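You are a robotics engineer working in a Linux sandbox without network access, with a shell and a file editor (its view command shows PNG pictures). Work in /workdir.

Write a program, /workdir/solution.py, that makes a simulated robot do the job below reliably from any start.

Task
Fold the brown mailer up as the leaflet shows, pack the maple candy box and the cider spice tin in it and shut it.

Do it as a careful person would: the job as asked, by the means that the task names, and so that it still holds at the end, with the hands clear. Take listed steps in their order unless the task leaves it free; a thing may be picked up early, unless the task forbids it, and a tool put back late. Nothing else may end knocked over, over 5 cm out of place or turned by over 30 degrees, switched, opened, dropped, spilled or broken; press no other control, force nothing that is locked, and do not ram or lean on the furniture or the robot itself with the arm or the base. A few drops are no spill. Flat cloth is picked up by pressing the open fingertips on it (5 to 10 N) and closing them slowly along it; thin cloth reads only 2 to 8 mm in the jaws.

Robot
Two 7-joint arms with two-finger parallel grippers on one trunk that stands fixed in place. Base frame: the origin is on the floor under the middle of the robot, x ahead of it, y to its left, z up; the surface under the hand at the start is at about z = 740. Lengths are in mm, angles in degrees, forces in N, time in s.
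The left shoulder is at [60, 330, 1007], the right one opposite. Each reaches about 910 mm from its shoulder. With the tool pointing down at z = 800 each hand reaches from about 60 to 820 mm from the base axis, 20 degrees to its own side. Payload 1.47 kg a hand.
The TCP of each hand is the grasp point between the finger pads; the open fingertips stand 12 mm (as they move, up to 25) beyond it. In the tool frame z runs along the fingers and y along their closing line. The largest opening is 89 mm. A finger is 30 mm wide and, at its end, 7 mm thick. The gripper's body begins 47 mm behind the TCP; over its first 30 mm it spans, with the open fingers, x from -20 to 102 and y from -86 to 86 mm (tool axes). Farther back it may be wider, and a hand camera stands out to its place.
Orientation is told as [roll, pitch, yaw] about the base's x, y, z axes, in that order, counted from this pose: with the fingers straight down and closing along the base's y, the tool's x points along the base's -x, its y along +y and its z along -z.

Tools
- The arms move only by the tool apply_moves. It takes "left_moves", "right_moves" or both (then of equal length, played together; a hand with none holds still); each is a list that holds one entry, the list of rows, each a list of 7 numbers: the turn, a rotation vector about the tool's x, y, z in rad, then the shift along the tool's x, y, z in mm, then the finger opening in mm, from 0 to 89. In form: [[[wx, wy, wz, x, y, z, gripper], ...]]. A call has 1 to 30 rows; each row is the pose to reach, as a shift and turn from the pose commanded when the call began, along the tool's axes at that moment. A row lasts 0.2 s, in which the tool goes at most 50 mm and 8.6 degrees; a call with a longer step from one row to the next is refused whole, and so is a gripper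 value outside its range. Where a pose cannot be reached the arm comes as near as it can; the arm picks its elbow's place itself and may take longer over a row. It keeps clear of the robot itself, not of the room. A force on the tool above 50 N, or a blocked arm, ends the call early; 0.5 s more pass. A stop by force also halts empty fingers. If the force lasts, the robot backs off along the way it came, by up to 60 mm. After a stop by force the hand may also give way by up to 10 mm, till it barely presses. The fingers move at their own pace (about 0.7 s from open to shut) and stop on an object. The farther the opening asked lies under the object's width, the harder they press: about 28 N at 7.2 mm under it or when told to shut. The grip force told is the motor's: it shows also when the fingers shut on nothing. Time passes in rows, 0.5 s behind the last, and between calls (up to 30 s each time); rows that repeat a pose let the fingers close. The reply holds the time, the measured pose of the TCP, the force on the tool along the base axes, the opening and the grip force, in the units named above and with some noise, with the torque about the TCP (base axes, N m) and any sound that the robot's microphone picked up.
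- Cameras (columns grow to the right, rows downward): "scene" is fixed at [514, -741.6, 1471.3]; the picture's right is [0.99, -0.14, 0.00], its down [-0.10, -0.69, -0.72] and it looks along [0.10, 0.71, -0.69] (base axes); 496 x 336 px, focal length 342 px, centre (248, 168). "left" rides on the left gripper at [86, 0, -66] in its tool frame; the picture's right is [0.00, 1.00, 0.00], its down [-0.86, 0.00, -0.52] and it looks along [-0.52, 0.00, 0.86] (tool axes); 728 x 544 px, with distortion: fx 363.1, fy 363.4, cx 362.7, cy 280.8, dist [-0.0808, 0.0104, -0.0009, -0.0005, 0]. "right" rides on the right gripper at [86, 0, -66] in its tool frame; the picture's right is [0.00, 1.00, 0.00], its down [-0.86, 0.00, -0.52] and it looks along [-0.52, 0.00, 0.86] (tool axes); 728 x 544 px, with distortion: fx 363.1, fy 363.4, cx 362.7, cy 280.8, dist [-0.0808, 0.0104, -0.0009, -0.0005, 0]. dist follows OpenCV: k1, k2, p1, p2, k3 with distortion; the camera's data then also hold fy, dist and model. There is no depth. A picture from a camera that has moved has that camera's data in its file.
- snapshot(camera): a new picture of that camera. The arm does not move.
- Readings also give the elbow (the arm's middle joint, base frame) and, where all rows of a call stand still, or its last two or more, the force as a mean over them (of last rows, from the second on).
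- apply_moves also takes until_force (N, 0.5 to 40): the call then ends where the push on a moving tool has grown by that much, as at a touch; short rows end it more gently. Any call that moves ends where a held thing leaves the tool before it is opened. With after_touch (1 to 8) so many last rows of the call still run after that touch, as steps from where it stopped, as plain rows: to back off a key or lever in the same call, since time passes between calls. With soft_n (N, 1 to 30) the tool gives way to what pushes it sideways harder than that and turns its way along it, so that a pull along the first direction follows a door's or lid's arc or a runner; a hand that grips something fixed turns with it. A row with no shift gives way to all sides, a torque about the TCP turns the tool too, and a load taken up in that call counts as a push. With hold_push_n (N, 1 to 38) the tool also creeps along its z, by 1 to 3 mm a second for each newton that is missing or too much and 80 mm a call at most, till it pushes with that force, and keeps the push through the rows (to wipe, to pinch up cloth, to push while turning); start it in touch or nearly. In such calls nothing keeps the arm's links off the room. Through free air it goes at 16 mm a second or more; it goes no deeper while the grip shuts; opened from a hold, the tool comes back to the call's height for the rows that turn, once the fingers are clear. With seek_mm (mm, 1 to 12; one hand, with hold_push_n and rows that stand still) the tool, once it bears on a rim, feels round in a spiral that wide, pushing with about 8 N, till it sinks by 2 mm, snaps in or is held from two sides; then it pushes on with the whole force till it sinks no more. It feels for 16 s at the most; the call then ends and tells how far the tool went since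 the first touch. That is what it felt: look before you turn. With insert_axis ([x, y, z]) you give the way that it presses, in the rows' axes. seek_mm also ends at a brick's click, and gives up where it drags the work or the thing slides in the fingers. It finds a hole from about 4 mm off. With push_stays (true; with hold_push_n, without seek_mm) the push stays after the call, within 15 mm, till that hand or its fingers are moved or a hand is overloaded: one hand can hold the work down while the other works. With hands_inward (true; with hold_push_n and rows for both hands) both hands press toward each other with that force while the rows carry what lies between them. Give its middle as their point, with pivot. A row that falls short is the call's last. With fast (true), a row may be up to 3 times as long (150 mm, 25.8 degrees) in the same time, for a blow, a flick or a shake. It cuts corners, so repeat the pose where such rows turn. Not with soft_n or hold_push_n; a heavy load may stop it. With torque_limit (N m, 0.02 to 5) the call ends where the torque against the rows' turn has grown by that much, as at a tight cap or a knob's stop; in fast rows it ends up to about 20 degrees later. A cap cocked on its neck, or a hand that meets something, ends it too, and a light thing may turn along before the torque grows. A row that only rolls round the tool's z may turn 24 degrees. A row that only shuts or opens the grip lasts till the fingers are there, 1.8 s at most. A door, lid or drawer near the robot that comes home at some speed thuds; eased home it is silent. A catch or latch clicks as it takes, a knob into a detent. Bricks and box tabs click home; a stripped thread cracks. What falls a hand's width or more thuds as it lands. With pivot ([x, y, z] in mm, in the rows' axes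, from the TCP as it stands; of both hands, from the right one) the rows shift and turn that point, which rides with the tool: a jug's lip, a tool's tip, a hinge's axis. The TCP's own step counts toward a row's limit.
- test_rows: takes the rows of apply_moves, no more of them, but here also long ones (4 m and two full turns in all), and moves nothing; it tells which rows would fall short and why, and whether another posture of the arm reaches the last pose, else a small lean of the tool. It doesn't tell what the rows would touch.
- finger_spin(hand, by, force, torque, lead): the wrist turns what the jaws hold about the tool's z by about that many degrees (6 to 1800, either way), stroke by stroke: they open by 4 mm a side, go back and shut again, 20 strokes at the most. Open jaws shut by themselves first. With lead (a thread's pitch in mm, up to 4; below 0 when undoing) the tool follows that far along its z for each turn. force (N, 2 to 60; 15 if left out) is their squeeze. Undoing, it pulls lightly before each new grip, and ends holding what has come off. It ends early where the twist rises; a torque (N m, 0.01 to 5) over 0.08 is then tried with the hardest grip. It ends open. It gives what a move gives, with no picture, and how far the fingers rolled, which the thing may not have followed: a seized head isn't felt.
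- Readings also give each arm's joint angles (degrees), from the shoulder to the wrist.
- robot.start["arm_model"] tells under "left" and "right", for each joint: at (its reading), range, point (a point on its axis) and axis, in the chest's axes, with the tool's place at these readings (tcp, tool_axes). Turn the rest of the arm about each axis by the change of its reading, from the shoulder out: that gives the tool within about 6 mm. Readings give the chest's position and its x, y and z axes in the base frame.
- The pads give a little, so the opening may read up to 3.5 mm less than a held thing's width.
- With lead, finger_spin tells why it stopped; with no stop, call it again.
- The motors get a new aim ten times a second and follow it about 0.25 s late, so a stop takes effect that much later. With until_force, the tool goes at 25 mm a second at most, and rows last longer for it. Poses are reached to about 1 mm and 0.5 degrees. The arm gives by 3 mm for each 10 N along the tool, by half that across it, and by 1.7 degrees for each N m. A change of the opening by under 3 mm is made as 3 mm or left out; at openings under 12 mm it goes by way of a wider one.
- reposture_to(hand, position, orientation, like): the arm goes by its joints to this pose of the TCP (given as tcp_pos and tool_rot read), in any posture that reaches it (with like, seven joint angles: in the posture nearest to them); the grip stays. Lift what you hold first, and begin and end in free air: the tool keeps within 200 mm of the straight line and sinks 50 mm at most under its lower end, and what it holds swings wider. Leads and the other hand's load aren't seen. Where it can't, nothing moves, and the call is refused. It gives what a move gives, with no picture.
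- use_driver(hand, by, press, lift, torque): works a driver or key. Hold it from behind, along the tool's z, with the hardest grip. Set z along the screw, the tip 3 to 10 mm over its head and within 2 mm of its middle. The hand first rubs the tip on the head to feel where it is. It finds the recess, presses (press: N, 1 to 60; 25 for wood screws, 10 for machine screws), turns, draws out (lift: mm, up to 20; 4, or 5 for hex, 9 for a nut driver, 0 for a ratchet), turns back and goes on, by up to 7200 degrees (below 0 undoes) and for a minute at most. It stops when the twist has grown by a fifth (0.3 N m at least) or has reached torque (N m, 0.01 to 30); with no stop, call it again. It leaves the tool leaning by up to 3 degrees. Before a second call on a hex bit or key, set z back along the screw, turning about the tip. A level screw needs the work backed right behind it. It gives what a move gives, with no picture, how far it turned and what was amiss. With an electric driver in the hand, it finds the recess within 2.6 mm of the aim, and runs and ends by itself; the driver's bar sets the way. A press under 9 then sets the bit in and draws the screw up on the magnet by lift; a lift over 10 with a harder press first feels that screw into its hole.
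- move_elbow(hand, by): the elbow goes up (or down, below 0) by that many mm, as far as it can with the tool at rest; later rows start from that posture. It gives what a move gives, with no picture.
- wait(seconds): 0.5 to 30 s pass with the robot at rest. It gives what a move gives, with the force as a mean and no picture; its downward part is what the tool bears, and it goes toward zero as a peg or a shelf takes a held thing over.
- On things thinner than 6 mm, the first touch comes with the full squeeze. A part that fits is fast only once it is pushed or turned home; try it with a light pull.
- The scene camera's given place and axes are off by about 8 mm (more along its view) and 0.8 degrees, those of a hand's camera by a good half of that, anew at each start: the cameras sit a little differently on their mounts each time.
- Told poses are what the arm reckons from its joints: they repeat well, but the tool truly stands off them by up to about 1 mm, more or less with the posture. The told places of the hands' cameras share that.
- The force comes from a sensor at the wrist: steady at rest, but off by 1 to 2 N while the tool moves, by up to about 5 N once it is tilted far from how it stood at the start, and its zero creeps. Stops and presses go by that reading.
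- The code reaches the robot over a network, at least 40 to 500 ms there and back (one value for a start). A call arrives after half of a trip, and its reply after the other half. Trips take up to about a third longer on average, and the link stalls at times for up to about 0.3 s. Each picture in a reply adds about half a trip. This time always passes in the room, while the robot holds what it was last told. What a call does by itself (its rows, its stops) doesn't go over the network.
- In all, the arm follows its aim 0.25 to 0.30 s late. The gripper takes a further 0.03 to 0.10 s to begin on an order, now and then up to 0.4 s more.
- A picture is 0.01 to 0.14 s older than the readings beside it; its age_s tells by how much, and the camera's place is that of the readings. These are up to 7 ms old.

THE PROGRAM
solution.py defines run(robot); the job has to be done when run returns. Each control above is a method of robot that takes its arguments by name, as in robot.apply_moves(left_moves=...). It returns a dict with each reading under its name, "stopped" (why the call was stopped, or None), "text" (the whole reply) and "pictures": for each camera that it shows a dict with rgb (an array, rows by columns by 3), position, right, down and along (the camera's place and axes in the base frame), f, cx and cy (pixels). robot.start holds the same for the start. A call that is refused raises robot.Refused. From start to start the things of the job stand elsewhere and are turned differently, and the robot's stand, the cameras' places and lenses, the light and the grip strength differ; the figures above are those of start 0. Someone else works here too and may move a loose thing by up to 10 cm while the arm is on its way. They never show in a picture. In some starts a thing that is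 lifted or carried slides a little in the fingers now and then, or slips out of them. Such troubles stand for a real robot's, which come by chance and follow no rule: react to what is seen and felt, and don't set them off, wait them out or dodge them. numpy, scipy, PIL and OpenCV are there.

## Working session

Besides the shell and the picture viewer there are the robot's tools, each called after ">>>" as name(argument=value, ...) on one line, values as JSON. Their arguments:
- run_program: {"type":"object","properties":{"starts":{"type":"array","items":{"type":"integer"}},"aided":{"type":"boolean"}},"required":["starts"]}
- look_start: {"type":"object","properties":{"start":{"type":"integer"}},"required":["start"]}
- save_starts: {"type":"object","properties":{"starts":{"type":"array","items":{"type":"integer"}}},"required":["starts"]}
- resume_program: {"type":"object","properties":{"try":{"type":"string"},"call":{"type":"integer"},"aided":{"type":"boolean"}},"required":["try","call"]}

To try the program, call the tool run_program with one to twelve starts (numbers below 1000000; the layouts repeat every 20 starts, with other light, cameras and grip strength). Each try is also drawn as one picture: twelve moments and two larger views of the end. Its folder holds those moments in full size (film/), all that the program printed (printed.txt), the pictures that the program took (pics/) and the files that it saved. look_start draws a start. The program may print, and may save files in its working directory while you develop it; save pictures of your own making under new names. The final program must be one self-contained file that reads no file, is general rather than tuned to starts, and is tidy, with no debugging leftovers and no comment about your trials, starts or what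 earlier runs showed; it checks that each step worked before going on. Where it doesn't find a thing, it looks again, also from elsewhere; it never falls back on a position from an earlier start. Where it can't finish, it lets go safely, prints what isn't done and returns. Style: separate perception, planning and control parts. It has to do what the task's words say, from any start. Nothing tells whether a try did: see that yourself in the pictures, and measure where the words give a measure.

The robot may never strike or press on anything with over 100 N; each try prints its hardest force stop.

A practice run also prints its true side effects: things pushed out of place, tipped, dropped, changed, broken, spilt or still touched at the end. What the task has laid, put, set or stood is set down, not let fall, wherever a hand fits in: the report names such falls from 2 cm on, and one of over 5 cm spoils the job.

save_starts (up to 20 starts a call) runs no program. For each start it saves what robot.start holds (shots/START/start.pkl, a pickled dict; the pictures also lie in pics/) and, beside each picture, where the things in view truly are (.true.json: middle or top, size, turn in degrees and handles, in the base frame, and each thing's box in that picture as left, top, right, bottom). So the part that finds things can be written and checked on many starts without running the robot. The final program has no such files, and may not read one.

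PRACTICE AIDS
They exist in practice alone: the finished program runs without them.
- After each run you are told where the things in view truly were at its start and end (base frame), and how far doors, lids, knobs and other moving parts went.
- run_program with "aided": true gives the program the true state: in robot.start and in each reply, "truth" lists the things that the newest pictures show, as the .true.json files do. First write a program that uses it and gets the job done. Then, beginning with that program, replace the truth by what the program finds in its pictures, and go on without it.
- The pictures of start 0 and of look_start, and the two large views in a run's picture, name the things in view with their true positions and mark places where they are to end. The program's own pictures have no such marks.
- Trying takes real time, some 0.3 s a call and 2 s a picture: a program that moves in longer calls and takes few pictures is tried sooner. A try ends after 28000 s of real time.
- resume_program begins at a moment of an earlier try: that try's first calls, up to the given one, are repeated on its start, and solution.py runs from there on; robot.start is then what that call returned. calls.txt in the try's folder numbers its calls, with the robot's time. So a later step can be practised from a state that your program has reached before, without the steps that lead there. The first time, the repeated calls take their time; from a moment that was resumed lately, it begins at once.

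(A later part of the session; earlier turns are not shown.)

```bash
cd /workdir; cat src/a_geometry.py src/c_planning.py
```

```text
"""Fold a one-piece card mailer, pack a candy box and a spice tin in it and shut it.

The flat blank is slid to the table's front edge, so that fingers can get under its panels. One hand then pins
the mailer while the other folds. Card springs back, so each crease is bent well past its angle and held there.

Parts: geometry (frames, the mailer's panels), perception (the hand cameras), planning (waypoints, no side
effects), control (the arms) and the job (the steps with their checks).

The mailer's frame has u toward its lid, v to its left and w up from the table top. Units: mm, degrees, N, s.
"""
import itertools
import math
import re
from collections import namedtuple

import cv2
import numpy as np
from scipy.spatial.transform import Rotation

# ======================================================================================================================
# Geometry
# ======================================================================================================================

X, Y, Z = np.eye(3)
HANDS = ("left", "right")
SIDE = {"left": 1, "right": -1}
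OTHER = {"left": "right", "right": "left"}
TOOL_DOWN = np.diag([-1.0, 1.0, -1.0])
NOMINAL_TABLE_Z = 740.0


class Trouble(Exception):
    """A step did not go as planned."""


def vec(*values):
    return np.array(values, float)


def sind(angle):
    return math.sin(math.radians(angle))


def cosd(angle):
    return math.cos(math.radians(angle))


def turn(axis, angle):
    """The rotation matrix about a unit axis."""
    x, y, z = axis
    cross = np.array([[0.0, -z, y], [z, 0.0, -x], [-y, x, 0.0]])
    return np.eye(3) + sind(angle) * cross + (1 - cosd(angle)) * cross @ cross


def turn_between(first, second):
    """The rotation vector (rad) from one orientation to another, in the first one's axes."""
    return Rotation.from_matrix(first.T @ second).as_rotvec()


def wrap(angle, period=360.0):
    return (angle + period / 2) % period - period / 2


class Frame:
    """An upright frame on the table top."""

    def __init__(self, x, y, z, yaw):
        self.origin, self.yaw, self.axes = vec(x, y, z), float(yaw), turn(Z, yaw)

    def to_base(self, points):
        return self.origin + np.asarray(points, float) @ self.axes.T

    def to_local(self, points):
        return (np.asarray(points, float) - self.origin) @ self.axes

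    def moved(self, du, dv, dyaw=0.0):
        return Frame(*self.to_base((du, dv, 0)), self.yaw + dyaw)

    def blend(self, other, share):
        return Frame(*(self.origin + share * (other.origin - self.origin)), self.yaw + share * (other.yaw - self.yaw))

    def near(self, other, distance, angle):
        return np.linalg.norm((self.origin - other.origin)[:2]) <= distance and abs(self.yaw - other.yaw) <= angle


CARD = 3.0
HALF_DEPTH, HALF_WIDTH, WALL, WALL_TOP, LID = 54.0, 98.0, 59.0, 7.0, 104.0
EAR_HINGE, EAR_END, STRIP_EDGE, WING_HINGE = 95.0, 145.0, 55.5, 87.5
LID_HINGE_W = WALL + CARD / 2
RIM_W = WALL + CARD

Panel = namedtuple("Panel", "parent hinge axis outline")


def make_panels():
    """The panels of the flat blank: convex outlines in (u, v), each hinged on its parent."""
    def both_sides(half):
        return half + [(u, -v) for u, v in reversed(half)]

    panels = {
        "floor": (None, (0, 0), (0, 1), both_sides([(-54, 98), (54, 98)])),
        "front": ("floor", (-54, 0), (0, 1), both_sides([(-113, 95), (-54, 95)])),
        "back": ("floor", (54, 0), (0, -1), both_sides([(54, 95), (113, 95)])),
        "lid": ("back", (113, 0), (0, -1), both_sides([(113, 87.5), (217, 87.5)])),
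        "flap": ("lid", (217, 0), (0, -1), both_sides([(217, 82.5), (252, 82.5), (264, 76), (270, 63)])),
    }
    ear = [(57, 95), (57, 145), (95, 145), (110, 119), (111, 95)]
    wing = [(115, 87.5), (210.5, 87.5), (192.5, 136.7), (159, 136.7), (133, 119), (120, 103)]
    for hand, s in SIDE.items():
        for name, parent, hinge, outline in (
                ("front ear", "front", 95, [(-u, v) for u, v in ear]),
                ("back ear", "back", 95, ear),
                ("outer", "floor", 98, [(-55.5, 98), (55.5, 98), (55.5, 157), (-55.5, 157)]),
                ("top", f"{hand} outer", 157, [(-53, 157), (53, 157), (53, 164), (-53, 164)]),
                ("inner", f"{hand} top", 164, [(-51.5, 164), (51.5, 164), (48.3, 221.5), (-48.3, 221.5)]),
                ("wing", "lid", 87.5, wing)):
            panels[f"{hand} {name}"] = (parent, (0, s * hinge), (s, 0), [(u, s * v) for u, v in outline])
    for name, (parent, hinge, axis, outline) in panels.items():
        outline = np.array(outline, float)
        if cv2.contourArea(outline.astype(np.float32), oriented=True) < 0:
            outline = outline[::-1]
        panels[name] = Panel(parent, vec(*hinge, CARD / 2), vec(*axis, 0), outline)
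    return panels


PANELS = make_panels()


def panel_poses(angles):
    """Each panel's (rotation, shift) from the flat blank to the mailer's frame, at these fold angles."""
    poses = {}
    for name, panel in PANELS.items():
        rotation, shift = poses.get(panel.parent, (np.eye(3), np.zeros(3)))
        fold = turn(panel.axis, angles.get(name, 0.0))
        poses[name] = (rotation @ fold, shift + rotation @ (panel.hinge - fold @ panel.hinge))
    return poses


Item = namedtuple("Item", "name length width height")
CANDY = Item("maple candy box", 110.0, 55.0, 16.0)
TIN = Item("cider spice tin", 85.0, 52.0, 16.0)


# ======================================================================================================================
# Planning
# ======================================================================================================================

# A pose of the TCP with the finger opening and the speed toward it in mm a row. None keeps what was there.
Waypoint = namedtuple("Waypoint", "position rotation gap speed", defaults=(None, None, None, 40.0))
STAY = Waypoint()

OVERHANG = 27.0  # The floor's middle lies this far behind the table's edge while the walls are folded.
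INSET = 90.0  # And this far once the box is formed.


def fingers(gap):
    return Waypoint(gap=gap)


def shifted(waypoint, shift, speed=40.0):
    return waypoint._replace(position=waypoint.position + shift, speed=speed)


def finger_reach(gap):
    """How far the fingertips stand beyond the TCP."""
    return float(np.interp(gap, [0, 15, 30, 45, 60, 75, 89], [23.8, 24.3, 24.1, 22.8, 20.4, 16.6, 11.5]))


def upright(yaw=0.0, pitch=0.0, lean=0.0):
    """Fingers down. At yaw 0 they close along v; pitch tips the hand toward the robot and lean toward the left."""
    return turn(X, -lean) @ turn(Y, -pitch) @ turn(Z, yaw) @ TOOL_DOWN


def pointing(heading, slope, camera_side):
    """Fingers along a heading (0 is u, 90 is v) and sloping down, with the camera toward the given side."""
    along = vec(cosd(heading) * cosd(slope), sind(heading) * cosd(slope), -sind(slope))
    side = camera_side - along * (along @ camera_side)
    side /= np.linalg.norm(side)
    return np.column_stack([side, np.cross(along, side), along])


def tips_at(frame, point, rotation, gap=0.0, speed=40.0):
    """The waypoint that puts the middle between the fingertips at a point of the frame."""
    rotation = frame.axes @ rotation
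    return Waypoint(frame.to_base(point) - finger_reach(gap) * rotation[:, 2], rotation, gap, speed)


def contact(rotation, push, gap=0.0, finger=0):
    """From the middle between the tips to where they first meet a face that they push.

    Finger 1 or -1 means that finger alone (on the tool's +y or -y side), 0 means both.
    """
    corners = np.array([(x, side * (gap / 2 + y), z) for side in ([finger] if finger else [1, -1])
                        for x in (-15, 15) for y, z in ((0, 0), (7, 0), (12, -6))]) @ rotation.T
    depth = corners @ push
    return corners[depth > depth.max() - 1.2].mean(0)


def push_at(frame, point, push, rotation, speed=40.0):
    """The waypoint at which the shut fingers touch a face at this point."""
    return tips_at(frame, vec(*point) - contact(rotation, push), rotation, 0.0, speed)


def look_pose(frame, hand, outward=False):
    """Beside and above the mailer, with the camera toward the robot or outward."""
    s = SIDE[hand]
    if outward:
        return tips_at(frame, (10, s * 175, 180), upright(-s * 90))
    return tips_at(frame, (-10, s * 155, 200), upright(s * 10))


def profile_pose(frame):
    """The right hand's camera sees the box from its side, low down, against the table."""
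    return tips_at(frame, (-40, -235, 85), upright(-90, 0, -72))


# ---- Sliding the blank ---------------------------------------------------------------------------------------------

def cage_corners(frame, goal, flat=True):
    """Where each hand's fingers push a side strip: in its corner with an ear, or near its end once a wall is up.

    For a wide turn, two diagonal corners cage the blank; the front one is taken on the side that lies farther on
    the table. Else each hand takes the corner from which it pushes its side the way that it has to go.
    """
    if abs(frame.yaw - goal.yaw) > 8:
        ends = {hand: s if frame.yaw > goal.yaw else -s for hand, s in SIDE.items()}
    else:
        ends = {hand: 1 if frame.to_local(goal.to_base((0, s * 160, 0)))[0] < 0 else -1 for hand, s in SIDE.items()}
    corner = vec(STRIP_EDGE + 7.5, EAR_END + 15.5) if flat else vec(58, 200)
    return {hand: corner * (ends[hand], s) for hand, s in SIDE.items()}


def cage_pose(frame, corner, clearance, height, speed=40.0):
    way = np.sign(corner)
    return tips_at(frame, (*(corner + clearance * way), height), upright(-way[1] * 90), 0.0, speed)


def slide_frames(frame, goal):
    count = int(max(np.linalg.norm(goal.origin - frame.origin) / 12, abs(goal.yaw - frame.yaw) / 3)) + 1
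    return [frame.blend(goal, k / count) for k in range(count + 1)]


def room_for_slide(frame, goal, item, place):
    """How far an item stays from the blank and the fingers, leaving out what only moves away from it."""
    tips = [corner + 12 * np.sign(corner) + vec((-14, -17), (14, -17), (14, 17), (-14, 17))
            for corner in cage_corners(frame, goal).values()]
    room = np.inf
    for outlines in ([panel.outline for panel in PANELS.values()], tips):
        points = np.vstack([np.linspace(outline, np.roll(outline, -1, 0), 8).reshape(-1, 2) for outline in outlines])
        points = np.column_stack([points, np.zeros(len(points))])
        local = np.array([place.to_local(step.to_base(points)) for step in slide_frames(frame, goal)])
        gaps = np.linalg.norm(np.maximum(np.abs(local[..., :2]) - (item.length / 2, item.width / 2), 0), axis=2).min(1)
        if outlines is tips or gaps.min() < max(gaps[0] - 2, 2):
            room = min(room, gaps.min())
    return room


def work_place(frame, table_edge, places):
    """Where to fold, near the robot's middle, and the items that are in the way there."""
    def in_the_way(goal):
        return [item for item, place in places.items() if room_for_slide(frame, goal, item, place) < 10]

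    goals = [table_edge.moved(OVERHANG, v) for v in sorted(range(-70, 51, 10), key=lambda v: abs(v + 10))]
    goal = min(goals, key=lambda goal: len(in_the_way(goal)))
    return goal, in_the_way(goal)


def parking_place(frame, goal, item, place):
    """The nearest place farther out where an item is clear of the slide."""
    s = np.sign(goal.to_local(place.origin)[1])
    for distance in range(30, 200, 10):
        spot = Frame(*(place.origin + s * distance * goal.axes[:, 1]), place.yaw)
        if room_for_slide(frame, goal, item, spot) > 35:
            break
    return spot


# ---- Back and front wall -------------------------------------------------------------------------------------------

LEANING = upright(-90, pitch=40)
HOLDING = upright(0, pitch=4)


def leaning_press(frame, u, height, speed=40.0):
    """The left hand leans toward the robot, so that the back wall can be folded over toward it."""
    return push_at(frame, (u, 20, height), -Z, LEANING, speed)


def back_pusher(frame, angle, radius, heading, slope, v=-70.0, speed=25.0):
    """The right hand's shut fingers come from the side and push the back wall, or the lid on it, from below."""
    push = vec(-sind(angle), 0, cosd(angle))
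    point = vec(HALF_DEPTH + radius * cosd(angle), v, CARD / 2 + radius * sind(angle)) - CARD / 2 * push
    over = max(angle, 90)
    return push_at(frame, point, push, pointing(heading, slope, vec(sind(over), 0, -cosd(over))), speed)


def back_wall_paths(frame):
    """Up by the tuck flap, down along the lid to the wall and over; and the way back."""
    fold = [(22, 190, 91, 22), (30, 190, 93, 18), (40, 190, 95, 15), (50, 190, 97, 15), (60, 190, 100, 15),
            (70, 190, 103, 15), (80, 190, 106, 15), (88, 190, 108, 15), (88, 120, 108, 17), (90, 70, 108, 20),
            (92, 46, 108, 23), (105, 46, 106, 24), (120, 46, 106, 27), (130, 46, 106, 30), (141, 46, 106, 32)]
    back = [(120, 48, 108, 27), (100, 50, 108, 22), (80, 54, 108, 21), (60, 64, 108, 21), (55, 75, 108, 21, -175)]
    return [back_pusher(frame, *pose) for pose in fold], [back_pusher(frame, *pose) for pose in back]


def front_wall_paths(frame):
    """The left hand's fingers hook under the overhanging front wall and fold it over; and the way back."""
    rotation, v = upright(-90, pitch=37), 60

    def pusher(angle, radius):
        push = vec(sind(angle), 0, cosd(angle))
        point = vec(-HALF_DEPTH - radius * cosd(angle), v, CARD / 2 + radius * sind(angle)) - CARD / 2 * push
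        return push_at(frame, point, push, rotation, 20)

    hook = [push_at(frame, (u, v, w), Z, rotation) for u, w in ((-130, 110), (-130, 30), (-126, -22), (-100, -22))]
    fold = [pusher(angle, 46) for angle in (0, 15, 30, 45, 60, 75, 90, 105, 120, 130, 137)]
    return hook + fold, [pusher(angle, 48) for angle in (120, 100, 80, 60)] + [hook[0]]


def ear_paths(frame, hand, wall, wall_angle):
    """The fingers come from the side and sweep an ear round to the inside of its wall; and the way back.

    At first the wall gives way to the push. As the ear turns, the hand swings toward the robot and dips its camera,
    which keeps both off the lid's wing.
    """
    s, way, name = SIDE[hand], 1 if wall == "back" else -1, f"{hand} {wall} ear"

    def pusher(angle, radius, give=0.0, swing=1.0, clearance=0.0):
        heading = 94 - 26 * swing if wall == "back" else 84
        rotation = pointing(-s * heading, 31 - 4 * swing, X - 0.38 * swing * Z)
        pose, shift = panel_poses({wall: wall_angle + give, name: angle})[name]
        point = pose @ vec(way * (HALF_DEPTH + 36 - 5 * swing), s * (EAR_HINGE + radius), -clearance) + shift
        return tips_at(frame, point - contact(rotation, pose[:, 2] * (1, 1, 0)) * (1, 1, 0), rotation, 0.0, 15)

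    start = pusher(0, 39, 0, 0, clearance=14)
    fold = [shifted(start, frame.axes @ vec(0, s * 50, 10)), start]
    fold += [pusher(*pose) for pose in ((0, 39, 0, 0), (20, 39, 12, 0.6), (40, 39, 14), (60, 38, 12), (80, 35, 6),
                                        (100, 32), (120, 31), (140, 31), (152, 31), (163, 31))]
    back = [pusher(*pose) for pose in ((140, 34), (120, 36), (100, 38), (80, 42), (60, 50))]
    return fold, back + [tips_at(frame, (0, s * 180, 48), frame.axes.T @ back[-1].rotation)]


def straightening_path(frame, angles, front):
    """The right hand nudges the back wall upright by the tuck flap, and the front wall too if that is asked."""
    rotation, shift = panel_poses(angles)["flap"]
    u, _, top = rotation @ vec(268, 0, 0) + shift
    points = [(20, -175, 255, 40), (u + 45, -125, 255, 40), (u + 45, -62, 240, 40), (u + 45, -62, top - 28, 40),
              (72, -62, 185, 20), (135, -62, 185, 15), (135, -62, 245, 40), (-40, -90, 245, 40)]
    if front:
        points += [(-110, -62, 130, 40), (-110, -62, 42, 40), (-70, -62, 42, 10), (-98, -62, 42, 8)]
    return [tips_at(frame, point[:3], upright(), 0.0, point[3]) for point in points]


# ---- Side walls ----------------------------------------------------------------------------------------------------

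def strip_point(outer, roll, radius):
    """A point on the inner wall's underside and its normal, as (distance out, w), with the strip rolled so far."""
    def way(angle):
        return vec(cosd(angle), sind(angle))

    inner = outer + 2 * roll
    normal = way(inner + 90)
    point = vec(HALF_WIDTH, CARD / 2) + WALL * way(outer) + WALL_TOP * way(outer + roll) + radius * way(inner)
    return point - CARD / 2 * normal, normal


def side_rotation(hand, lean, yaw):
    return upright(SIDE[hand] * yaw, 4 + lean / 8, SIDE[hand] * lean)


def strip_pusher(frame, hand, outer, roll, u, lean, yaw, gap=0.0, radius=42.0, speed=20.0):
    """The fingers push the end of a side strip; when they are open, the one nearer the box's middle does."""
    s, rotation = SIDE[hand], side_rotation(hand, lean, yaw)
    (out, w), (push_out, push_w) = strip_point(outer, roll, radius)
    offset = contact(rotation, vec(0, s * push_out, push_w), gap, -s if gap else 0) * (0, 1, 1)
    return tips_at(frame, vec(u, s * out, w) - offset, rotation, gap, speed)


def strip_lift_path(frame, hand, table_edge):
    """Hook under the part of a side strip that overhangs the table and lift it."""
    s, rotation = SIDE[hand], side_rotation(hand, 40, 99)
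    u = -table_edge.to_local(frame.to_base((0, s * 215, 0)))[0] - 15
    hook = [push_at(frame, (u, s * v, w), Z, rotation) for v, w in ((236, 125), (236, 60), (236, -10), (208, -10))]
    lift = [(0, 0, u, 40, 99), (12, 3, u, 40, 99), (24, 5, u + 8, 40, 95), (36, 6, -28, 40, 90),
            (48, 6, -18, 38, 90), (60, 6, -12, 32, 90)]
    return hook + [strip_pusher(frame, hand, *pose) for pose in lift]


def strip_crease_path(frame, hand):
    """Crease the outer wall's foot and leave the strip, which then stands half up."""
    up = [(75, 6, -10, 25, 90), (84, 6, -10, 20, 90), (90, 6, -10, 16, 90)]
    down = [(75, 4, -8, 22, 90), (60, 2, -6, 28, 90), (42, 0, -4, 32, 90), (28, 0, -4, 32, 90)]
    path = [strip_pusher(frame, hand, *pose) for pose in up] + [STAY] * 8
    path += [strip_pusher(frame, hand, *pose) for pose in down]
    return path + [shifted(path[-1], frame.axes @ vec(0, SIDE[hand] * 35, 25))]


def strip_return_path(frame, hand):
    """Get under a strip that stands half up."""
    under = strip_pusher(frame, hand, 25, 0, -4, 32, 90)
    return [shifted(under, frame.axes @ vec(0, SIDE[hand] * 35, w)) for w in (90, 15)] + [under]


def strip_regrip_path(frame, hand, outer):
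    """Straddle a strip that has sprung back curled and stand it up again."""
    s, gap = SIDE[hand], 52.0

    def straddle(angle, lean, clearance, height):
        wall = turn(X, s * (angle - 90))
        rotation = wall @ turn(X, -s * lean) @ HOLDING
        outer_tip = vec(0, s * HALF_WIDTH, CARD / 2) + wall @ vec(-4, s * (CARD / 2 + clearance), height)
        return tips_at(frame, outer_tip - s * gap / 2 * rotation[:, 1], rotation, gap, 12)

    poses = [(outer, 5, 30, 150), (outer, 12, 14, 90), (outer, 15, 12, 44), (outer, 15, 0, 44), (65, 15, 0, 44),
             (78, 15, 0, 44), (90, 15, 0, 44), (90, 0, 1, 44)]
    return [straddle(*pose) for pose in poses if pose[0] >= outer]


def ear_grip_path(frame, wall_angle):
    """The left hand takes the ends of both left ears; pulling them down stands the front and back wall upright."""
    height = 10 + 0.85 * (90 - wall_angle)
    return [tips_at(frame, (0, 64, 76), HOLDING), tips_at(frame, (1, 96, 76), HOLDING, 40),
            tips_at(frame, (1, 96, height), HOLDING, 40, 20), ear_pull_pose(frame, height)] + [STAY] * 3


def ear_pull_pose(frame, height):
    return tips_at(frame, (0, EAR_HINGE, height), HOLDING, 0.0, 4)


def strip_roll_paths(frame, hand):
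    """Stand the outer wall up and roll the strip over it; then straddle the wall and pinch it shut at its foot."""
    s = SIDE[hand]
    over = [(60, 4, -8, 28, 90), (75, 6, -6, 22, 90), (84, 6, -6, 14, 85), (88, 6, -8, 8, 70), (88, 6, -8, 5, 50),
            (88, 6, -8, 3, 25), (88, 6, -8, 0, 0), (89, 15, -6, 0, 0), (89, 25, -6, 0, 0), (89, 35, -6, 0, 0),
            (89, 45, -6, 0, 0)]
    straddle = [strip_pusher(frame, hand, 90, roll, -4, 0, 0, outside - strip_point(90, roll, radius)[0][0], radius, 6)
                for roll, radius, outside in ((45, 42, 116), (52, 42, 116), (60, 42, 114), (62, 42, 104),
                                              (68, 45, 102), (74, 50, 101))]
    pinch = [tips_at(frame, (-4, s * (99.7 - gap / 2), 9), HOLDING, gap, 2) for gap in (32, 22, 16, 9)]
    return [strip_pusher(frame, hand, *pose) for pose in over], straddle, pinch + [fingers(0)] + [STAY] * 3


def wall_top_pose(frame, hand, height, gap=0.0, speed=40.0):
    return tips_at(frame, (-4, SIDE[hand] * 94.8, height), HOLDING, gap, speed)


# ---- Lid -----------------------------------------------------------------------------------------------------------

def wing_paths(frame, hand):
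    """With the lid upright, one open finger sweeps a wing round and both pinch it onto the lid; and the way back."""
    s = SIDE[hand]
    rotation = upright(s * 90, 0, s * 70)

    def pusher(angle, behind=None, radius=37.0):
        push = vec(-cosd(angle), -s * sind(angle), 0)
        point = vec(HALF_DEPTH - radius * sind(angle), s * (WING_HINGE + radius * cosd(angle)), 122) - CARD / 2 * push
        gap = 62.0 if behind is None else min(62.0, behind - point[0])
        offset = contact(rotation, push, gap, s)
        return tips_at(frame, point - (offset[0], offset[1], 10), rotation, gap, 15)

    start = pusher(-25)
    fold = [shifted(start, frame.axes @ vec(0, s * 70, 60)), shifted(start, frame.axes @ vec(0, s * 40, 0)), start]
    fold += [pusher(angle) for angle in (0, 20, 40, 60, 80, 95)]
    fold += [pusher(*pose) for pose in ((105, 64), (120, 58), (135, 56.5), (150, 56), (165, 55.5))]
    back = [pusher(*pose) for pose in ((150, 66), (130, 66, 38), (110, 66, 39), (90, None, 40), (70, None, 46))]
    return fold, back + [tips_at(frame, (20, s * 195, 155), rotation, 62)]


def flap_paths(frame, lid_angle):
    """The right hand takes the tuck flap from above and swings the lid back under it, which bends the flap."""
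    def grip(back, gap=0.0, above=14.0, v=-45.0, speed=15.0):
        tilt = max(back, 0) * 17 / 95
        hinge = vec(HALF_DEPTH + LID * sind(back), v, LID_HINGE_W + LID * cosd(back))
        return tips_at(frame, hinge + above * vec(-sind(tilt), 0, cosd(tilt)), upright(90, tilt), gap, speed)

    take = [grip(-lid_angle, 0, 110, -135, 40), grip(-lid_angle, 60, 75, speed=40), grip(-lid_angle, 60, speed=25),
            grip(-lid_angle)] + [STAY] * 3
    fold = [grip(back) for back in (10, 20, 30, 40, 50, 60, 70, 80, 88, 95)]
    back = [grip(back) for back in (85, 75, 65, 54)] + [grip(54, 40), STAY, grip(54, 40, 100, speed=25)]
    return take, fold, back


RIM_HOLDING = turn(Y, -12) @ upright(-90, 0, 9)


def rim_press(frame, height, speed=40.0):
    """The left fingertips on the outer edge of the left wall's top, clear of the lid as it comes down."""
    return tips_at(frame, (-28, 108, height), RIM_HOLDING, 0.0, speed)


def lid_point(opening, behind):
    """The point on the lid's outer face that lies so far behind the flap's crease, with the lid open so far."""
    return (vec(HALF_DEPTH, -25, LID_HINGE_W) + (LID - behind) * vec(-cosd(opening), 0, sind(opening))
            + CARD / 2 * vec(sind(opening), 0, cosd(opening)))


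def lid_pusher(frame, opening, behind, tilt, gap, speed=20.0):
    """The rear one of the open fingers pushes the lid. With tilt the hand leans away from the robot."""
    rotation, slant = upright(90, -tilt), 90 - opening + tilt
    point = lid_point(opening, behind) + rotation[:, 1] * (gap / 2 + behind * sind(min(slant, 0)))
    point += vec(sind(opening), 0, cosd(opening)) * 7 * max(0.0, -cosd(slant))
    return tips_at(frame, point, rotation, gap, speed)


def corner_grip(frame, opening, flap, below):
    """One fingertip on the lid and one on the tuck flap set the angles of both."""
    slope = opening - flap
    hinge = vec(HALF_DEPTH - LID * cosd(opening), -25, LID_HINGE_W + LID * sind(opening))
    front = hinge + below * vec(-cosd(slope), 0, sind(slope)) + CARD / 2 * vec(sind(slope), 0, cosd(slope))
    span = front - lid_point(opening, 40)
    tilt = math.degrees(math.atan2(span[2], -span[0]))
    return tips_at(frame, front - span / 2, upright(90, -tilt), np.linalg.norm(span), 8)


def closing_paths(frame, lid_angle):
    """Swing the lid forward, bend the flap in behind the front wall, then let go of the flap and push the lid home."""
    opening = 90 - lid_angle
    swing = [(150, 9, 22, 58), (145, 11, 22, 58), (130, 13, 21, 62), (115, 19, 19, 70), (100, 28, 18, 80),
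             (90, 35, 19, 85), (75, 40, 24, 85), (60, 40, 30, 85)]
    swing = [lid_pusher(frame, *pose) for pose in swing if pose[0] < max(opening + 12, 61)]
    start = shifted(swing[0], frame.axes @ vec(10, 0, 0), 20)
    above = tips_at(frame, (frame.to_local(start.position)[0] - 30, -90, 260), upright(90), start.gap)
    forward = [above, shifted(start._replace(rotation=frame.axes @ upright(90, -8)), 70 * Z), start, *swing]
    tuck = [corner_grip(frame, *pose) for pose in ((58, 64, 32), (50, 76, 32), (44, 90, 30), (38, 104, 28),
                                                   (35, 116, 26), (28, 116, 26), (23, 113, 26), (19, 109, 26))]
    home = [lid_pusher(frame, *pose, speed=4) for pose in ((18, 40, -22, 46), (16, 40, -8, 50), (13, 38, 6, 52),
                                                          (7, 36, 12, 52), (0, 34, 12, 52), (-3, 34, 12, 52))]
    return forward, tuck, home


# ---- Packing -------------------------------------------------------------------------------------------------------

GRIP_HEIGHT = 5.0  # The fingertips' height above an item's underside.
WIDE_OPEN, SQUEEZE = 84.0, 8.0


def item_pose(place, item, hand, height, gap, speed=40.0):
    """Across an item, at the one of its two yaws that the wrist reaches, with the tips that high once they grip."""
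    s = SIDE[hand]
    yaw = s * 125 + wrap(place.yaw - s * 125, 180)
    return tips_at(place, (0, 0, height), upright(yaw - place.yaw), item.width, speed)._replace(gap=gap)


def box_pose(frame, item, hand, point, gap, speed=40.0):
    """With a held item lying along the mailer."""
    return tips_at(frame, point, upright(SIDE[hand] * 90), item.width, speed)._replace(gap=gap)


def packing_path(frame, item, hand, place, level):
    """Carry an item low over the table, lift it over the side wall and lower it as far as the fingers fit in."""
    gap, beside = item.width - SQUEEZE, SIDE[hand] * 200
    points = [(-10, beside, 24, 25), (-10, beside, 82, 20), (-10, 0, 82, 25), (2, 0, 76, 15), (2, 0, 45, 15),
              (2, 0, max(18.0, level + GRIP_HEIGHT + 0.5), 4)]
    return [item_pose(place, item, hand, 24, gap, 10)] + [box_pose(frame, item, hand, point, gap, speed)
                                                          for *point, speed in points]
```

```bash
cd /workdir; cat src/b_perception.py
```

```text
# ======================================================================================================================
# Perception
# ======================================================================================================================

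class View:
    """A picture with its camera model. The mount is the camera's own error: a shift and a turn in its axes."""

    def __init__(self, camera, picture, mount=np.zeros(6)):
        self.camera, self.picture = camera, picture
        self.focal = vec(picture["f"], picture.get("fy", picture["f"]))
        self.centre = vec(picture["cx"], picture["cy"])
        self.dist = np.array(picture.get("dist", np.zeros(5)), float)
        self.rgb = cv2.GaussianBlur(np.asarray(picture["rgb"], np.float32), (0, 0), 0.8)
        self.set_mount(mount)

        red, green, blue = np.moveaxis(cv2.GaussianBlur(self.rgb, (0, 0), 1.0) + 4, 2, 0)
        warmth, yellowness = np.log(red / green), np.log(green / blue)
        greenish = (warmth < -0.06) & (green > blue) & (green > 60)
        if greenish.mean() > 0.02:
            cast, light = np.median(warmth[greenish]) + 0.19, np.median(green[greenish])
        else:
            cast, light = 0.0, 130.0
        dark = (np.maximum(red, green) < 0.52 * light) & (np.abs(warmth - cast - 0.1) < 0.2) & (yellowness < 0.3)
        dark = cv2.morphologyEx((dark | (red + green < 60)).astype(np.uint8), cv2.MORPH_OPEN, np.ones((9, 9)))
        self.gripper = cv2.dilate(dark, np.ones((7, 7))) > 0
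        self.green = (warmth < cast - 0.05) & ~self.gripper
        self.wood = (warmth > cast + 0.33) & ~self.gripper
        self.deep_green = (warmth < cast - 0.1) & (yellowness > 0.08) & (green < 1.3 * light)
        self.card = (np.abs(warmth - cast - 0.18) < 0.13) & (yellowness > 0.14) & ~self.gripper
        self.red = (warmth > cast + 0.1) & (yellowness < 0.42 * warmth + 0.04) & (red > 0.8 * light)
        self.white = ((np.minimum(red, blue) > min(1.25 * light, 190)) & (yellowness < 0.2 + cast / 2)
                      & (np.abs(warmth - cast / 2) < 0.13))
        self.pale = (green > 0.7 * light) & (np.abs(warmth - cast - 0.02) < 0.09) & (yellowness < 0.25 + cast / 2)

    def set_mount(self, mount):
        told = np.column_stack([self.picture[key] for key in ("right", "down", "along")])
        self.position = np.asarray(self.picture["position"], float) + told @ mount[:3]
        self.axes = told @ Rotation.from_rotvec(np.radians(mount[3:])).as_matrix()

    def project(self, points):
        """Pixels of points in the base frame; those out of the lens's field come out far off the picture."""
        local = (points - self.position) @ self.axes
        depth = np.maximum(local[..., 2], 1e-3)
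        x, y = local[..., 0] / depth, local[..., 1] / depth
        r2 = np.minimum(x * x + y * y, 3.0)
        k1, k2, p1, p2, k3 = self.dist
        scale = 1 + r2 * (k1 + r2 * (k2 + r2 * k3))
        bent = np.stack([x * scale + 2 * p1 * x * y + p2 * (r2 + 2 * x * x),
                         y * scale + 2 * p2 * x * y + p1 * (r2 + 2 * y * y)], -1)
        return np.where(r2[..., None] < 3.0, self.centre + self.focal * bent, -1e4)

    def sample(self, image, pixels, outside=0.0):
        pixels = np.asarray(pixels, np.float32)
        return cv2.remap(image.astype(np.float32, copy=False), pixels[..., 0], pixels[..., 1], cv2.INTER_LINEAR,
                         borderValue=outside)


class Plan:
    """A level raster over the work area: rows run along x, columns along y."""

    def __init__(self, z, step, x_range=(280, 940), y_range=(-700, 700)):
        self.step, self.corner = step, vec(x_range[0], y_range[0])
        x, y = np.meshgrid(np.arange(*x_range, step), np.arange(*y_range, step), indexing="ij")
        self.points = np.stack([x, y, np.full(x.shape, z)], -1)

    def place(self, row, column):
        return self.corner + self.step * vec(row, column)


def locate_blank(views, table_z):
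    """The rough frame of the flat blank by its outline on the green top, or None."""
    plan = Plan(table_z + CARD, 4.0)
    evidence = sum(view.sample(view.card * 1.0 - view.green, view.project(plan.points)) for view in views)
    evidence = cv2.copyMakeBorder(np.clip(evidence, -1, 1), 80, 80, 80, 80, cv2.BORDER_CONSTANT, value=0)
    best = (0.0, None)
    for yaw in range(-70, 71, 2):
        shape = np.zeros((161, 161), np.uint8)
        for panel in PANELS.values():
            corners = panel.outline @ turn(Z, yaw)[:2, :2].T / plan.step + 80
            cv2.fillConvexPoly(shape, np.round(corners[:, ::-1] * 16).astype(np.int32), 1, shift=4)
        ring = cv2.dilate(shape, np.ones((9, 9))) - shape
        template = (shape / shape.sum() - ring / ring.sum()).astype(np.float32) / 2
        _, score, _, (column, row) = cv2.minMaxLoc(cv2.matchTemplate(evidence, template, cv2.TM_CCORR))
        if score > best[0]:
            best = (score, Frame(*plan.place(row, column), table_z, yaw))
    return best[1] if best[0] > 0.55 else None


def locate_table_edge(views, table_z):
    """A frame on the table's front edge with u pointing onto the table, or None. A wooden rim borders the green."""
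    rim = 4.5
    plan = Plan(table_z, 1.0, (280, 640), (-450, 450))
    found = []
    for view in views:
        pixels = view.project(plan.points[:, ::5])
        rgb = view.sample(view.rgb, pixels)
        green = (view.sample(view.green, pixels) > 0.5).astype(np.uint8)
        green = cv2.morphologyEx(green, cv2.MORPH_OPEN, np.ones((15, 7)))
        wood = rgb[..., 0] > 1.18 * rgb[..., 1] + 2
        for column, row in enumerate(green.argmax(0)):
            if row > 5 and wood[row - 4:row, column].any():
                found.append(plan.place(row - 0.5, 5 * column))
    if len(found) < 30:
        return None
    x, y = np.array(found).T
    offset, slope = np.median(x), 0.0
    for band in (25, 8, 3):
        close = np.abs(x - offset - slope * y) < band
        if close.sum() < 25:
            return None
        slope, offset = np.polyfit(y[close], x[close], 1)
    return Frame(offset - rim, 0.0, table_z, -math.degrees(math.atan(slope)))


def locate_item(view, item, table_z):
    """The frame of an item on the table (u along its length) by its white top or label, or None."""
    plan = Plan(table_z + item.height, 1.5)
    pixels = view.project(plan.points)
    white, pale, red, green = (view.sample(mask, pixels) > 0.5
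                               for mask in (view.white, view.pale, view.red, view.green))
    unseen = view.sample(view.gripper, pixels, outside=1.0) > 0.5
    brightness = view.sample(view.rgb[..., 0], pixels)
    label = vec(item.length, item.width) * ((1, 1) if item is CANDY else (0.9, 0.8))
    for face in (white, white | pale):
        bright = cv2.morphologyEx((face | red).astype(np.uint8), cv2.MORPH_CLOSE, np.ones((5, 5)))
        for contour in cv2.findContours(bright, cv2.RETR_EXTERNAL, cv2.CHAIN_APPROX_NONE)[0]:
            (column, row), sides, angle = cv2.minAreaRect(contour)
            size = np.sort(sides)[::-1] * plan.step
            if np.any(size < label - 9) or np.any(size > label + 20):
                continue
            blob = cv2.drawContours(np.zeros_like(bright), [contour], 0, 1, -1)
            inside, grown = blob > 0, cv2.dilate(blob, np.ones((5, 5))) > 0
            ring = (cv2.dilate(blob, np.ones((21, 21))) > 0) & ~grown & ~unseen
            if (unseen[grown].any() or inside.sum() * plan.step ** 2 < 0.7 * size.prod()
                    or green[ring].mean() < 0.4 or face[inside].mean() < 0.4
                    or np.median(brightness[ring]) > 0.7 * np.median(brightness[face & inside])):
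                continue
            if item is TIN:
                m = cv2.moments(blob, True)
                heading = math.degrees(math.atan2(2 * m["mu11"], m["mu20"] - m["mu02"])) / 2
            else:
                heading = angle if sides[0] > sides[1] else angle + 90
            return Frame(*plan.place(row, column), table_z, 90 - heading)
    return None


def make_edge_samples(spacing=5.0):
    """Points along the panels' borders: the panel's number, the point, and the way out of the panel there."""
    numbers, points, outward = [], [], []
    for number, panel in enumerate(PANELS.values()):
        for start, end in zip(panel.outline, np.roll(panel.outline, -1, 0)):
            length = np.linalg.norm(end - start)
            count = int(length // spacing) - 1
            for share in (np.arange(count) + 1) / (count + 1):
                numbers.append(number)
                points.append((*(start + share * (end - start)), CARD / 2))
                outward.append(((end - start)[1] / length, (start - end)[0] / length, 0))
    return np.array(numbers), np.array(points), np.array(outward)


EDGE_PANEL, EDGE_POINT, EDGE_OUTWARD = make_edge_samples()


class Shape:
    """The mailer at a place with its fold angles."""

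    def __init__(self, frame, angles):
        self.frame, self.angles = frame, dict(angles)
        poses = panel_poses(angles).values()
        self.rotations = np.array([frame.axes @ rotation for rotation, _ in poses])
        self.shifts = np.array([frame.to_base(shift) for _, shift in poses])

    def changed(self, step, free):
        """The shape after a step in u, v, yaw and the free angles."""
        folded = {name: self.angles.get(name, 0.0) + change for name, change in zip(free, step[3:])}
        return Shape(self.frame.moved(*step[:3]), {**self.angles, **folded})

    def place(self, numbers, points):
        return np.einsum("nij,nj->ni", self.rotations[numbers], points) + self.shifts[numbers]

    def first_hit(self, eye, targets, skip):
        """Where the rays from the eye through the targets first meet a panel: the distance and its number, or -1."""
        rays = (targets - eye) / np.linalg.norm(targets - eye, axis=1)[:, None]
        nearest, hit = np.full(len(rays), np.inf), np.full(len(rays), -1)
        for number, panel in enumerate(PANELS.values()):
            origin, local = (eye - self.shifts[number]) @ self.rotations[number], rays @ self.rotations[number]
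            distance = (CARD / 2 - origin[2]) / np.where(np.abs(local[:, 2]) < 1e-6, 1e-6, local[:, 2])
            sides = np.roll(panel.outline, -1, 0) - panel.outline
            reach = (origin[:2] + distance[:, None] * local[:, :2])[:, None] - panel.outline
            inside = ((sides[:, 0] * reach[..., 1] - sides[:, 1] * reach[..., 0])
                      > -1.5 * np.linalg.norm(sides, axis=1)).all(1)
            closer = inside & (distance > 0) & (distance < nearest) & (skip != number)
            nearest[closer], hit[closer] = distance[closer], number
        return nearest, hit


class Outline:
    """The edges of a shape that a view should show, each with the picture's edges found along its normal."""

    def __init__(self, view, shape, table_edge, reach):
        self.view, self.reach = view, reach
        middle = shape.place(EDGE_PANEL, EDGE_POINT)
        normals = shape.rotations[EDGE_PANEL][:, :, 2]
        outward = np.einsum("nij,nj->ni", shape.rotations[EDGE_PANEL], EDGE_OUTWARD)
        sight = middle - view.position
        distance = np.linalg.norm(sight, axis=1)
        across = np.cross(sight, np.cross(normals, outward))
        across /= np.linalg.norm(across, axis=1)[:, None] + 1e-9
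        across *= np.where((across * outward).sum(1) < 0, -1, 1)[:, None]
        faces = np.sign((across * normals).sum(1))
        points = EDGE_POINT + faces[:, None] * Z * CARD / 2
        rims = shape.place(EDGE_PANEL, points)

        front, _ = shape.first_hit(view.position, rims, EDGE_PANEL)
        beyond, behind = shape.first_hit(view.position, rims + 4 * across, EDGE_PANEL)
        level = np.abs((shape.rotations[behind][:, :, 2] * normals).sum(1)) > 0.9
        step_down = np.where(behind >= 0, beyond - distance, 1e3) * np.abs((sight * normals).sum(1)) / distance
        hidden = (front < distance - 6) | (behind >= 0) & (step_down < np.where(level, 9, 0))
        ground = view.position + sight * ((table_edge.origin[2] - view.position[2])
                                          / np.minimum(sight[:, 2], -1e-3))[:, None]
        on_green = (behind < 0) & (table_edge.to_local(ground)[:, 0] > 10)

        pixels = view.project(rims)
        along = view.project(rims + np.cross(normals, outward)) - pixels
        along /= np.linalg.norm(along, axis=1)[:, None] + 1e-9
        normal = along[:, ::-1] * (1, -1)
        normal *= np.sign(((view.project(rims + across) - pixels) * normal).sum(1))[:, None]
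        keep = ~hidden & (distance > 65) & (view.sample(view.gripper, pixels[None], outside=1.0)[0] < 0.01)

        self.numbers, self.points, self.on_green = EDGE_PANEL[keep], points[keep], on_green[keep]
        self.pixels, self.normal = pixels[keep], normal[keep]
        self.offsets, self.strengths = self.find_edges(along[keep]) if keep.any() else (np.zeros((0, 6)),) * 2

    def find_edges(self, along):
        """The six clearest edges on each normal: their offsets in pixels and their strengths from 0 to 1."""
        view, steps = self.view, np.arange(-self.reach - 2, self.reach + 3.0)
        lines = self.pixels[:, None] + steps[None, :, None] * self.normal[:, None]
        rgb = np.mean([view.sample(view.rgb, lines + k * along[:, None]) for k in (-2, 0, 2)], 0) + 4
        blocked = view.sample(view.gripper, lines, outside=1.0) > 0.01
        level = (rgb[:, 2:] + rgb[:, :-2]).mean(2) / 2
        slope = (rgb[:, 2:] - rgb[:, :-2]) / level[..., None] / 2
        greening, shading = (slope[..., 1] - slope[..., 0]) / 0.05, slope.mean(2) / 0.04
        response = np.where(self.on_green[:, None], np.maximum(greening, 0), np.hypot(greening, shading))
        response[blocked[:, 2:] | blocked[:, :-2]] = 0
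        before, peak, after = response[:, :-2], response[:, 1:-1], response[:, 2:]
        offsets = steps[2:-2] + np.clip((after - before) / (2 * (2 * peak - before - after) + 1e-9), -0.5, 0.5)
        strengths = np.where((peak > before) & (peak >= after), peak ** 3 / (peak ** 3 + 0.4), 0)
        strengths *= np.where(self.on_green, 1.0, 0.6)[:, None]
        best = np.argsort(-strengths, axis=1)[:, :6]
        return np.take_along_axis(offsets, best, 1), np.take_along_axis(strengths, best, 1)

    def drift(self, shape):
        """How far each edge point of another shape lies from this outline's, along the normal."""
        return ((self.view.project(shape.place(self.numbers, self.points)) - self.pixels) * self.normal).sum(1)


def align_edges(slopes, offsets, strengths, prior, spread, search):
    """The step of the parameters that lays the model's edges on the picture's, and each edge point's support.

    An edge point moves by slopes @ step. The step is expected at prior, give or take spread. With search, the
    best of many random steps are polished; else only the zero step is.
    """
    def match(step, width):
        weights = strengths * np.exp(-0.5 * ((offsets - (slopes @ step)[:, None]) / width) ** 2)
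        best = weights.argmax(1)[:, None]
        return np.take_along_axis(offsets, best, 1)[:, 0], np.take_along_axis(weights, best, 1)[:, 0]

    def merit(step, width):
        return match(step, width)[1].sum() - 2 * (((step - prior) / spread) ** 2).sum()

    def polish(step):
        for width in (4, 3, 2.2, 1.6, 1.2, 1.2):
            targets, weights = match(step, width)
            weighted = slopes.T * weights / (2 + width) ** 2
            step = np.linalg.solve(weighted @ slopes + np.diag(spread ** -2.0),
                                   weighted @ targets + prior / spread ** 2)
        return step

    def scan(step):
        for k in range(3, len(step)):
            trials = [step + np.eye(len(step))[k] * spread[k] * t for t in np.linspace(-2, 2, 21)]
            step = max(trials, key=lambda trial: merit(trial, 2.0))
        return step

    starts = [np.zeros(len(spread))]
    if search:
        trials = np.zeros((600, len(spread)))
        trials[:, :3] = prior[:3] + np.random.default_rng(0).normal(size=(600, 3)) * spread[:3]
        starts += sorted(trials, key=lambda trial: -merit(trial, 3.0))[:8]
        starts = [scan(polish(scan(start))) for start in starts]
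    step = max((polish(start) for start in starts), key=lambda trial: merit(trial, 1.5))
    return step, match(step, 2.0)[1]


def silhouette_error(view, shape, table_edge):
    """The area (cm2) in which a view shows table or floor where the shape has card, or card on the bare table."""
    step = 0.03
    x, y = np.meshgrid(np.arange(-1.1, 1.1, step), np.arange(-0.8, 0.8, step))
    targets = view.position + np.column_stack([x.ravel(), y.ravel(), np.ones(x.size)]) @ view.axes.T
    distance, hit = shape.first_hit(view.position, targets, -1)
    reach = (view.position[2] - table_edge.origin[2]) / np.maximum(view.position[2] - targets[:, 2], 1e-3)
    ground = view.position + reach[:, None] * (targets - view.position)
    bare = (hit < 0) & (table_edge.to_local(ground)[:, 0] > 10) & (np.abs(shape.frame.to_local(ground)) < 400).all(1)
    pixels = view.project(targets)[None]
    card, other = (view.sample(mask, pixels)[0] > 0.5 for mask in (view.card, view.green | view.wood))
    side = step * np.where(hit >= 0, distance, reach).clip(150, 350) / 10
    return (side ** 2)[(hit >= 0) & other | bare & card].sum()


Fit = namedtuple("Fit", "shape quality evidence")


def fit_mailer(views, guess, table_edge, play, slack=(8.0, 8.0, 3.0)):
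    """Fit the mailer's place, and the angles named in play (each with its likely error), to the views' edges.

    The result's quality is the share of the edge points that were found. Its evidence weighs each of them against
    the chance of finding an edge there anyway, less what the silhouettes contradict.
    """
    free, spread = list(play), vec(*slack, *play.values())
    shape, total = guess, np.zeros(len(spread))
    for reach, search in ((36, True), (20, True), (14, False)):
        outlines = [Outline(view, shape, table_edge, reach) for view in views]
        if sum(len(outline.numbers) for outline in outlines) < 30:
            return Fit(guess, 0.0, -np.inf)
        nudged = [shape.changed(step, free) for step in 0.1 * np.eye(len(spread))]
        slopes = np.vstack([np.column_stack([outline.drift(s) / 0.1 for s in nudged]) for outline in outlines])
        offsets = np.vstack([outline.offsets for outline in outlines])
        strengths = np.vstack([outline.strengths for outline in outlines])
        step, weights = align_edges(slopes, offsets, strengths, -total, spread, search)
        shape, total = shape.changed(step, free), total + step
    found, chance = weights > 0.2, np.clip((strengths > 0.25).sum(1) * 5 / (2 * reach), 0.1, 0.75)
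    evidence = np.log(np.where(found, 0.75 / chance, 0.25 / (1 - chance))).sum()
    return Fit(shape, found.mean(), evidence - 2 * sum(silhouette_error(view, shape, table_edge) for view in views))


def calibrate(views, guess, table_edge):
    """Find the flat blank and the errors of both hand cameras' mounts together, from views with different yaws."""
    spread = vec(20, 20, 6, *([3.0] * 3 + [0.35] * 3) * 2)
    shape, total = Shape(guess, {}), np.zeros(len(spread))

    def mount(values, camera):
        return values[3:].reshape(2, 6)[HANDS.index(camera)]

    def drift(outline, step):
        outline.view.set_mount(mount(total + step, outline.view.camera))
        return outline.drift(shape.changed(step[:3], []))

    for width in (12, 6, 3, 1.5, 1.5):
        for view in views:
            view.set_mount(mount(total, view.camera))
        outlines = [Outline(view, shape, table_edge, int(2.5 * width) + 3) for view in views]
        slopes = np.vstack([np.column_stack([drift(outline, step) / 0.05 for step in 0.05 * np.eye(len(spread))])
                            for outline in outlines])
        offsets = np.vstack([outline.offsets for outline in outlines])
        strengths = np.vstack([outline.strengths * outline.on_green[:, None] for outline in outlines])
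        step = np.zeros(len(spread))
        for _ in range(5):
            weights = strengths * np.exp(-0.5 * ((offsets - (slopes @ step)[:, None]) / width) ** 2)
            targets = (weights * offsets).sum(1) / (weights.sum(1) + 1e-9)
            weighted = slopes.T * weights.max(1) / (1 + width) ** 2
            step = np.linalg.solve(weighted @ slopes + np.diag(spread ** -2.0),
                                   weighted @ targets - total / spread ** 2)
        shape, total = shape.changed(step[:3], []), total + step
    for view in views:
        view.set_mount(mount(total, view.camera))
    quality = (weights.max(1) > 0.3).sum() / max(1, sum(outline.on_green.sum() for outline in outlines))
    return shape.frame, {hand: mount(total, hand) for hand in HANDS}, quality


class Tracker:
    """What is known about the work, kept up to date from the hand cameras."""

    def __init__(self, camera):
        self.camera = camera
        self.mounts = {hand: np.zeros(6) for hand in HANDS}
        self.table_z = NOMINAL_TABLE_Z
        self.frame = self.edge = None
        self.angles, self.places = {}, {}
        self.outcomes = [{}]

    def views(self, hands=HANDS):
        return [View(hand, self.camera(hand), self.mounts[hand]) for hand in hands]

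    def find_blank(self, views):
        self.frame = locate_blank(views, self.table_z)
        self.edge = locate_table_edge(views, self.table_z) or self.edge
        return self.frame is not None and self.edge is not None

    def calibrate(self, views):
        frame, mounts, quality = calibrate(views, self.frame, self.edge)
        if quality < 0.75:
            return False
        self.frame, self.mounts = frame, mounts
        self.edge = locate_table_edge(views, self.table_z) or self.edge
        return True

    def find_item(self, item, views):
        """Take the item's place from the nearest view that shows it."""
        found = [(np.linalg.norm(view.position - place.origin), k, place) for k, view in enumerate(views)
                 for place in [locate_item(view, item, self.table_z)] if place]
        if found:
            self.places[item] = min(found)[2]
        return bool(found)

    def shows_packed(self, item, views):
        """Whether the mailer's inside shows the tin's deep green, or the candy box's white and red."""
        u, v = np.meshgrid(np.arange(-44.0, 45), np.arange(-80.0, 81))
        inside = self.frame.to_base(np.stack([u, v, np.full(u.shape, 27.0)], -1))
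        areas = [view.sample(view.deep_green if item is TIN else view.white | view.pale | view.red,
                             view.project(inside)).sum() for view in views]
        return max(areas) > (0.08 if item is TIN else 0.5) * item.length * item.width

    def anticipate(self, angles):
        """Panels are about to be folded to these angles. Each may get there, stop part way or stay as it is."""
        ranges = [np.linspace(goal, last, 2 + int(abs(goal - last) // 45))
                  for name, goal in angles.items() for last in [self.angles.get(name, 0.0)]]
        self.outcomes = [dict(zip(angles, outcome)) for outcome in itertools.product(*ranges)]

    def follow(self, views, play, least_quality=0.62):
        """Update the mailer's place and the angles in play. False if it is not about where it was."""
        fits = [fit_mailer(views, Shape(self.frame, {**self.angles, **outcome}), self.edge,
                           {**play, **dict.fromkeys(outcome, 12.0)}) for outcome in self.outcomes]
        fit = max(fits, key=lambda fit: fit.evidence + 20 * (fit is fits[0]))
        if fit.quality < least_quality:
            return False
        self.frame, self.angles, self.outcomes = fit.shape.frame, fit.shape.angles, [{}]
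        return True

    def search(self, views, play):
        """Find the mailer even if it has been moved."""
        last, grid = self.frame, range(-80, 81, 40)
        angles = [{**self.angles, **outcome} for outcome in self.outcomes]
        guesses = [Shape(last, each) for each in angles]
        guesses += [Shape(last.moved(du, dv, dyaw), angles[0]) for du in grid for dv in grid for dyaw in (-12, 12)]
        fits = [fit_mailer(views, guess, self.edge, {}, (16.0, 16.0, 7.0)) for guess in guesses]
        self.frame = max(fits, key=lambda fit: fit.evidence).shape.frame
        if self.follow(views, play, 0.55):
            return True
        self.frame = last
        return False

    def inset(self, v=0.0):
        """How far the floor's middle line, there along its length, lies behind the table's edge."""
        return self.edge.to_local(self.frame.to_base((0, v, 0)))[0]
```

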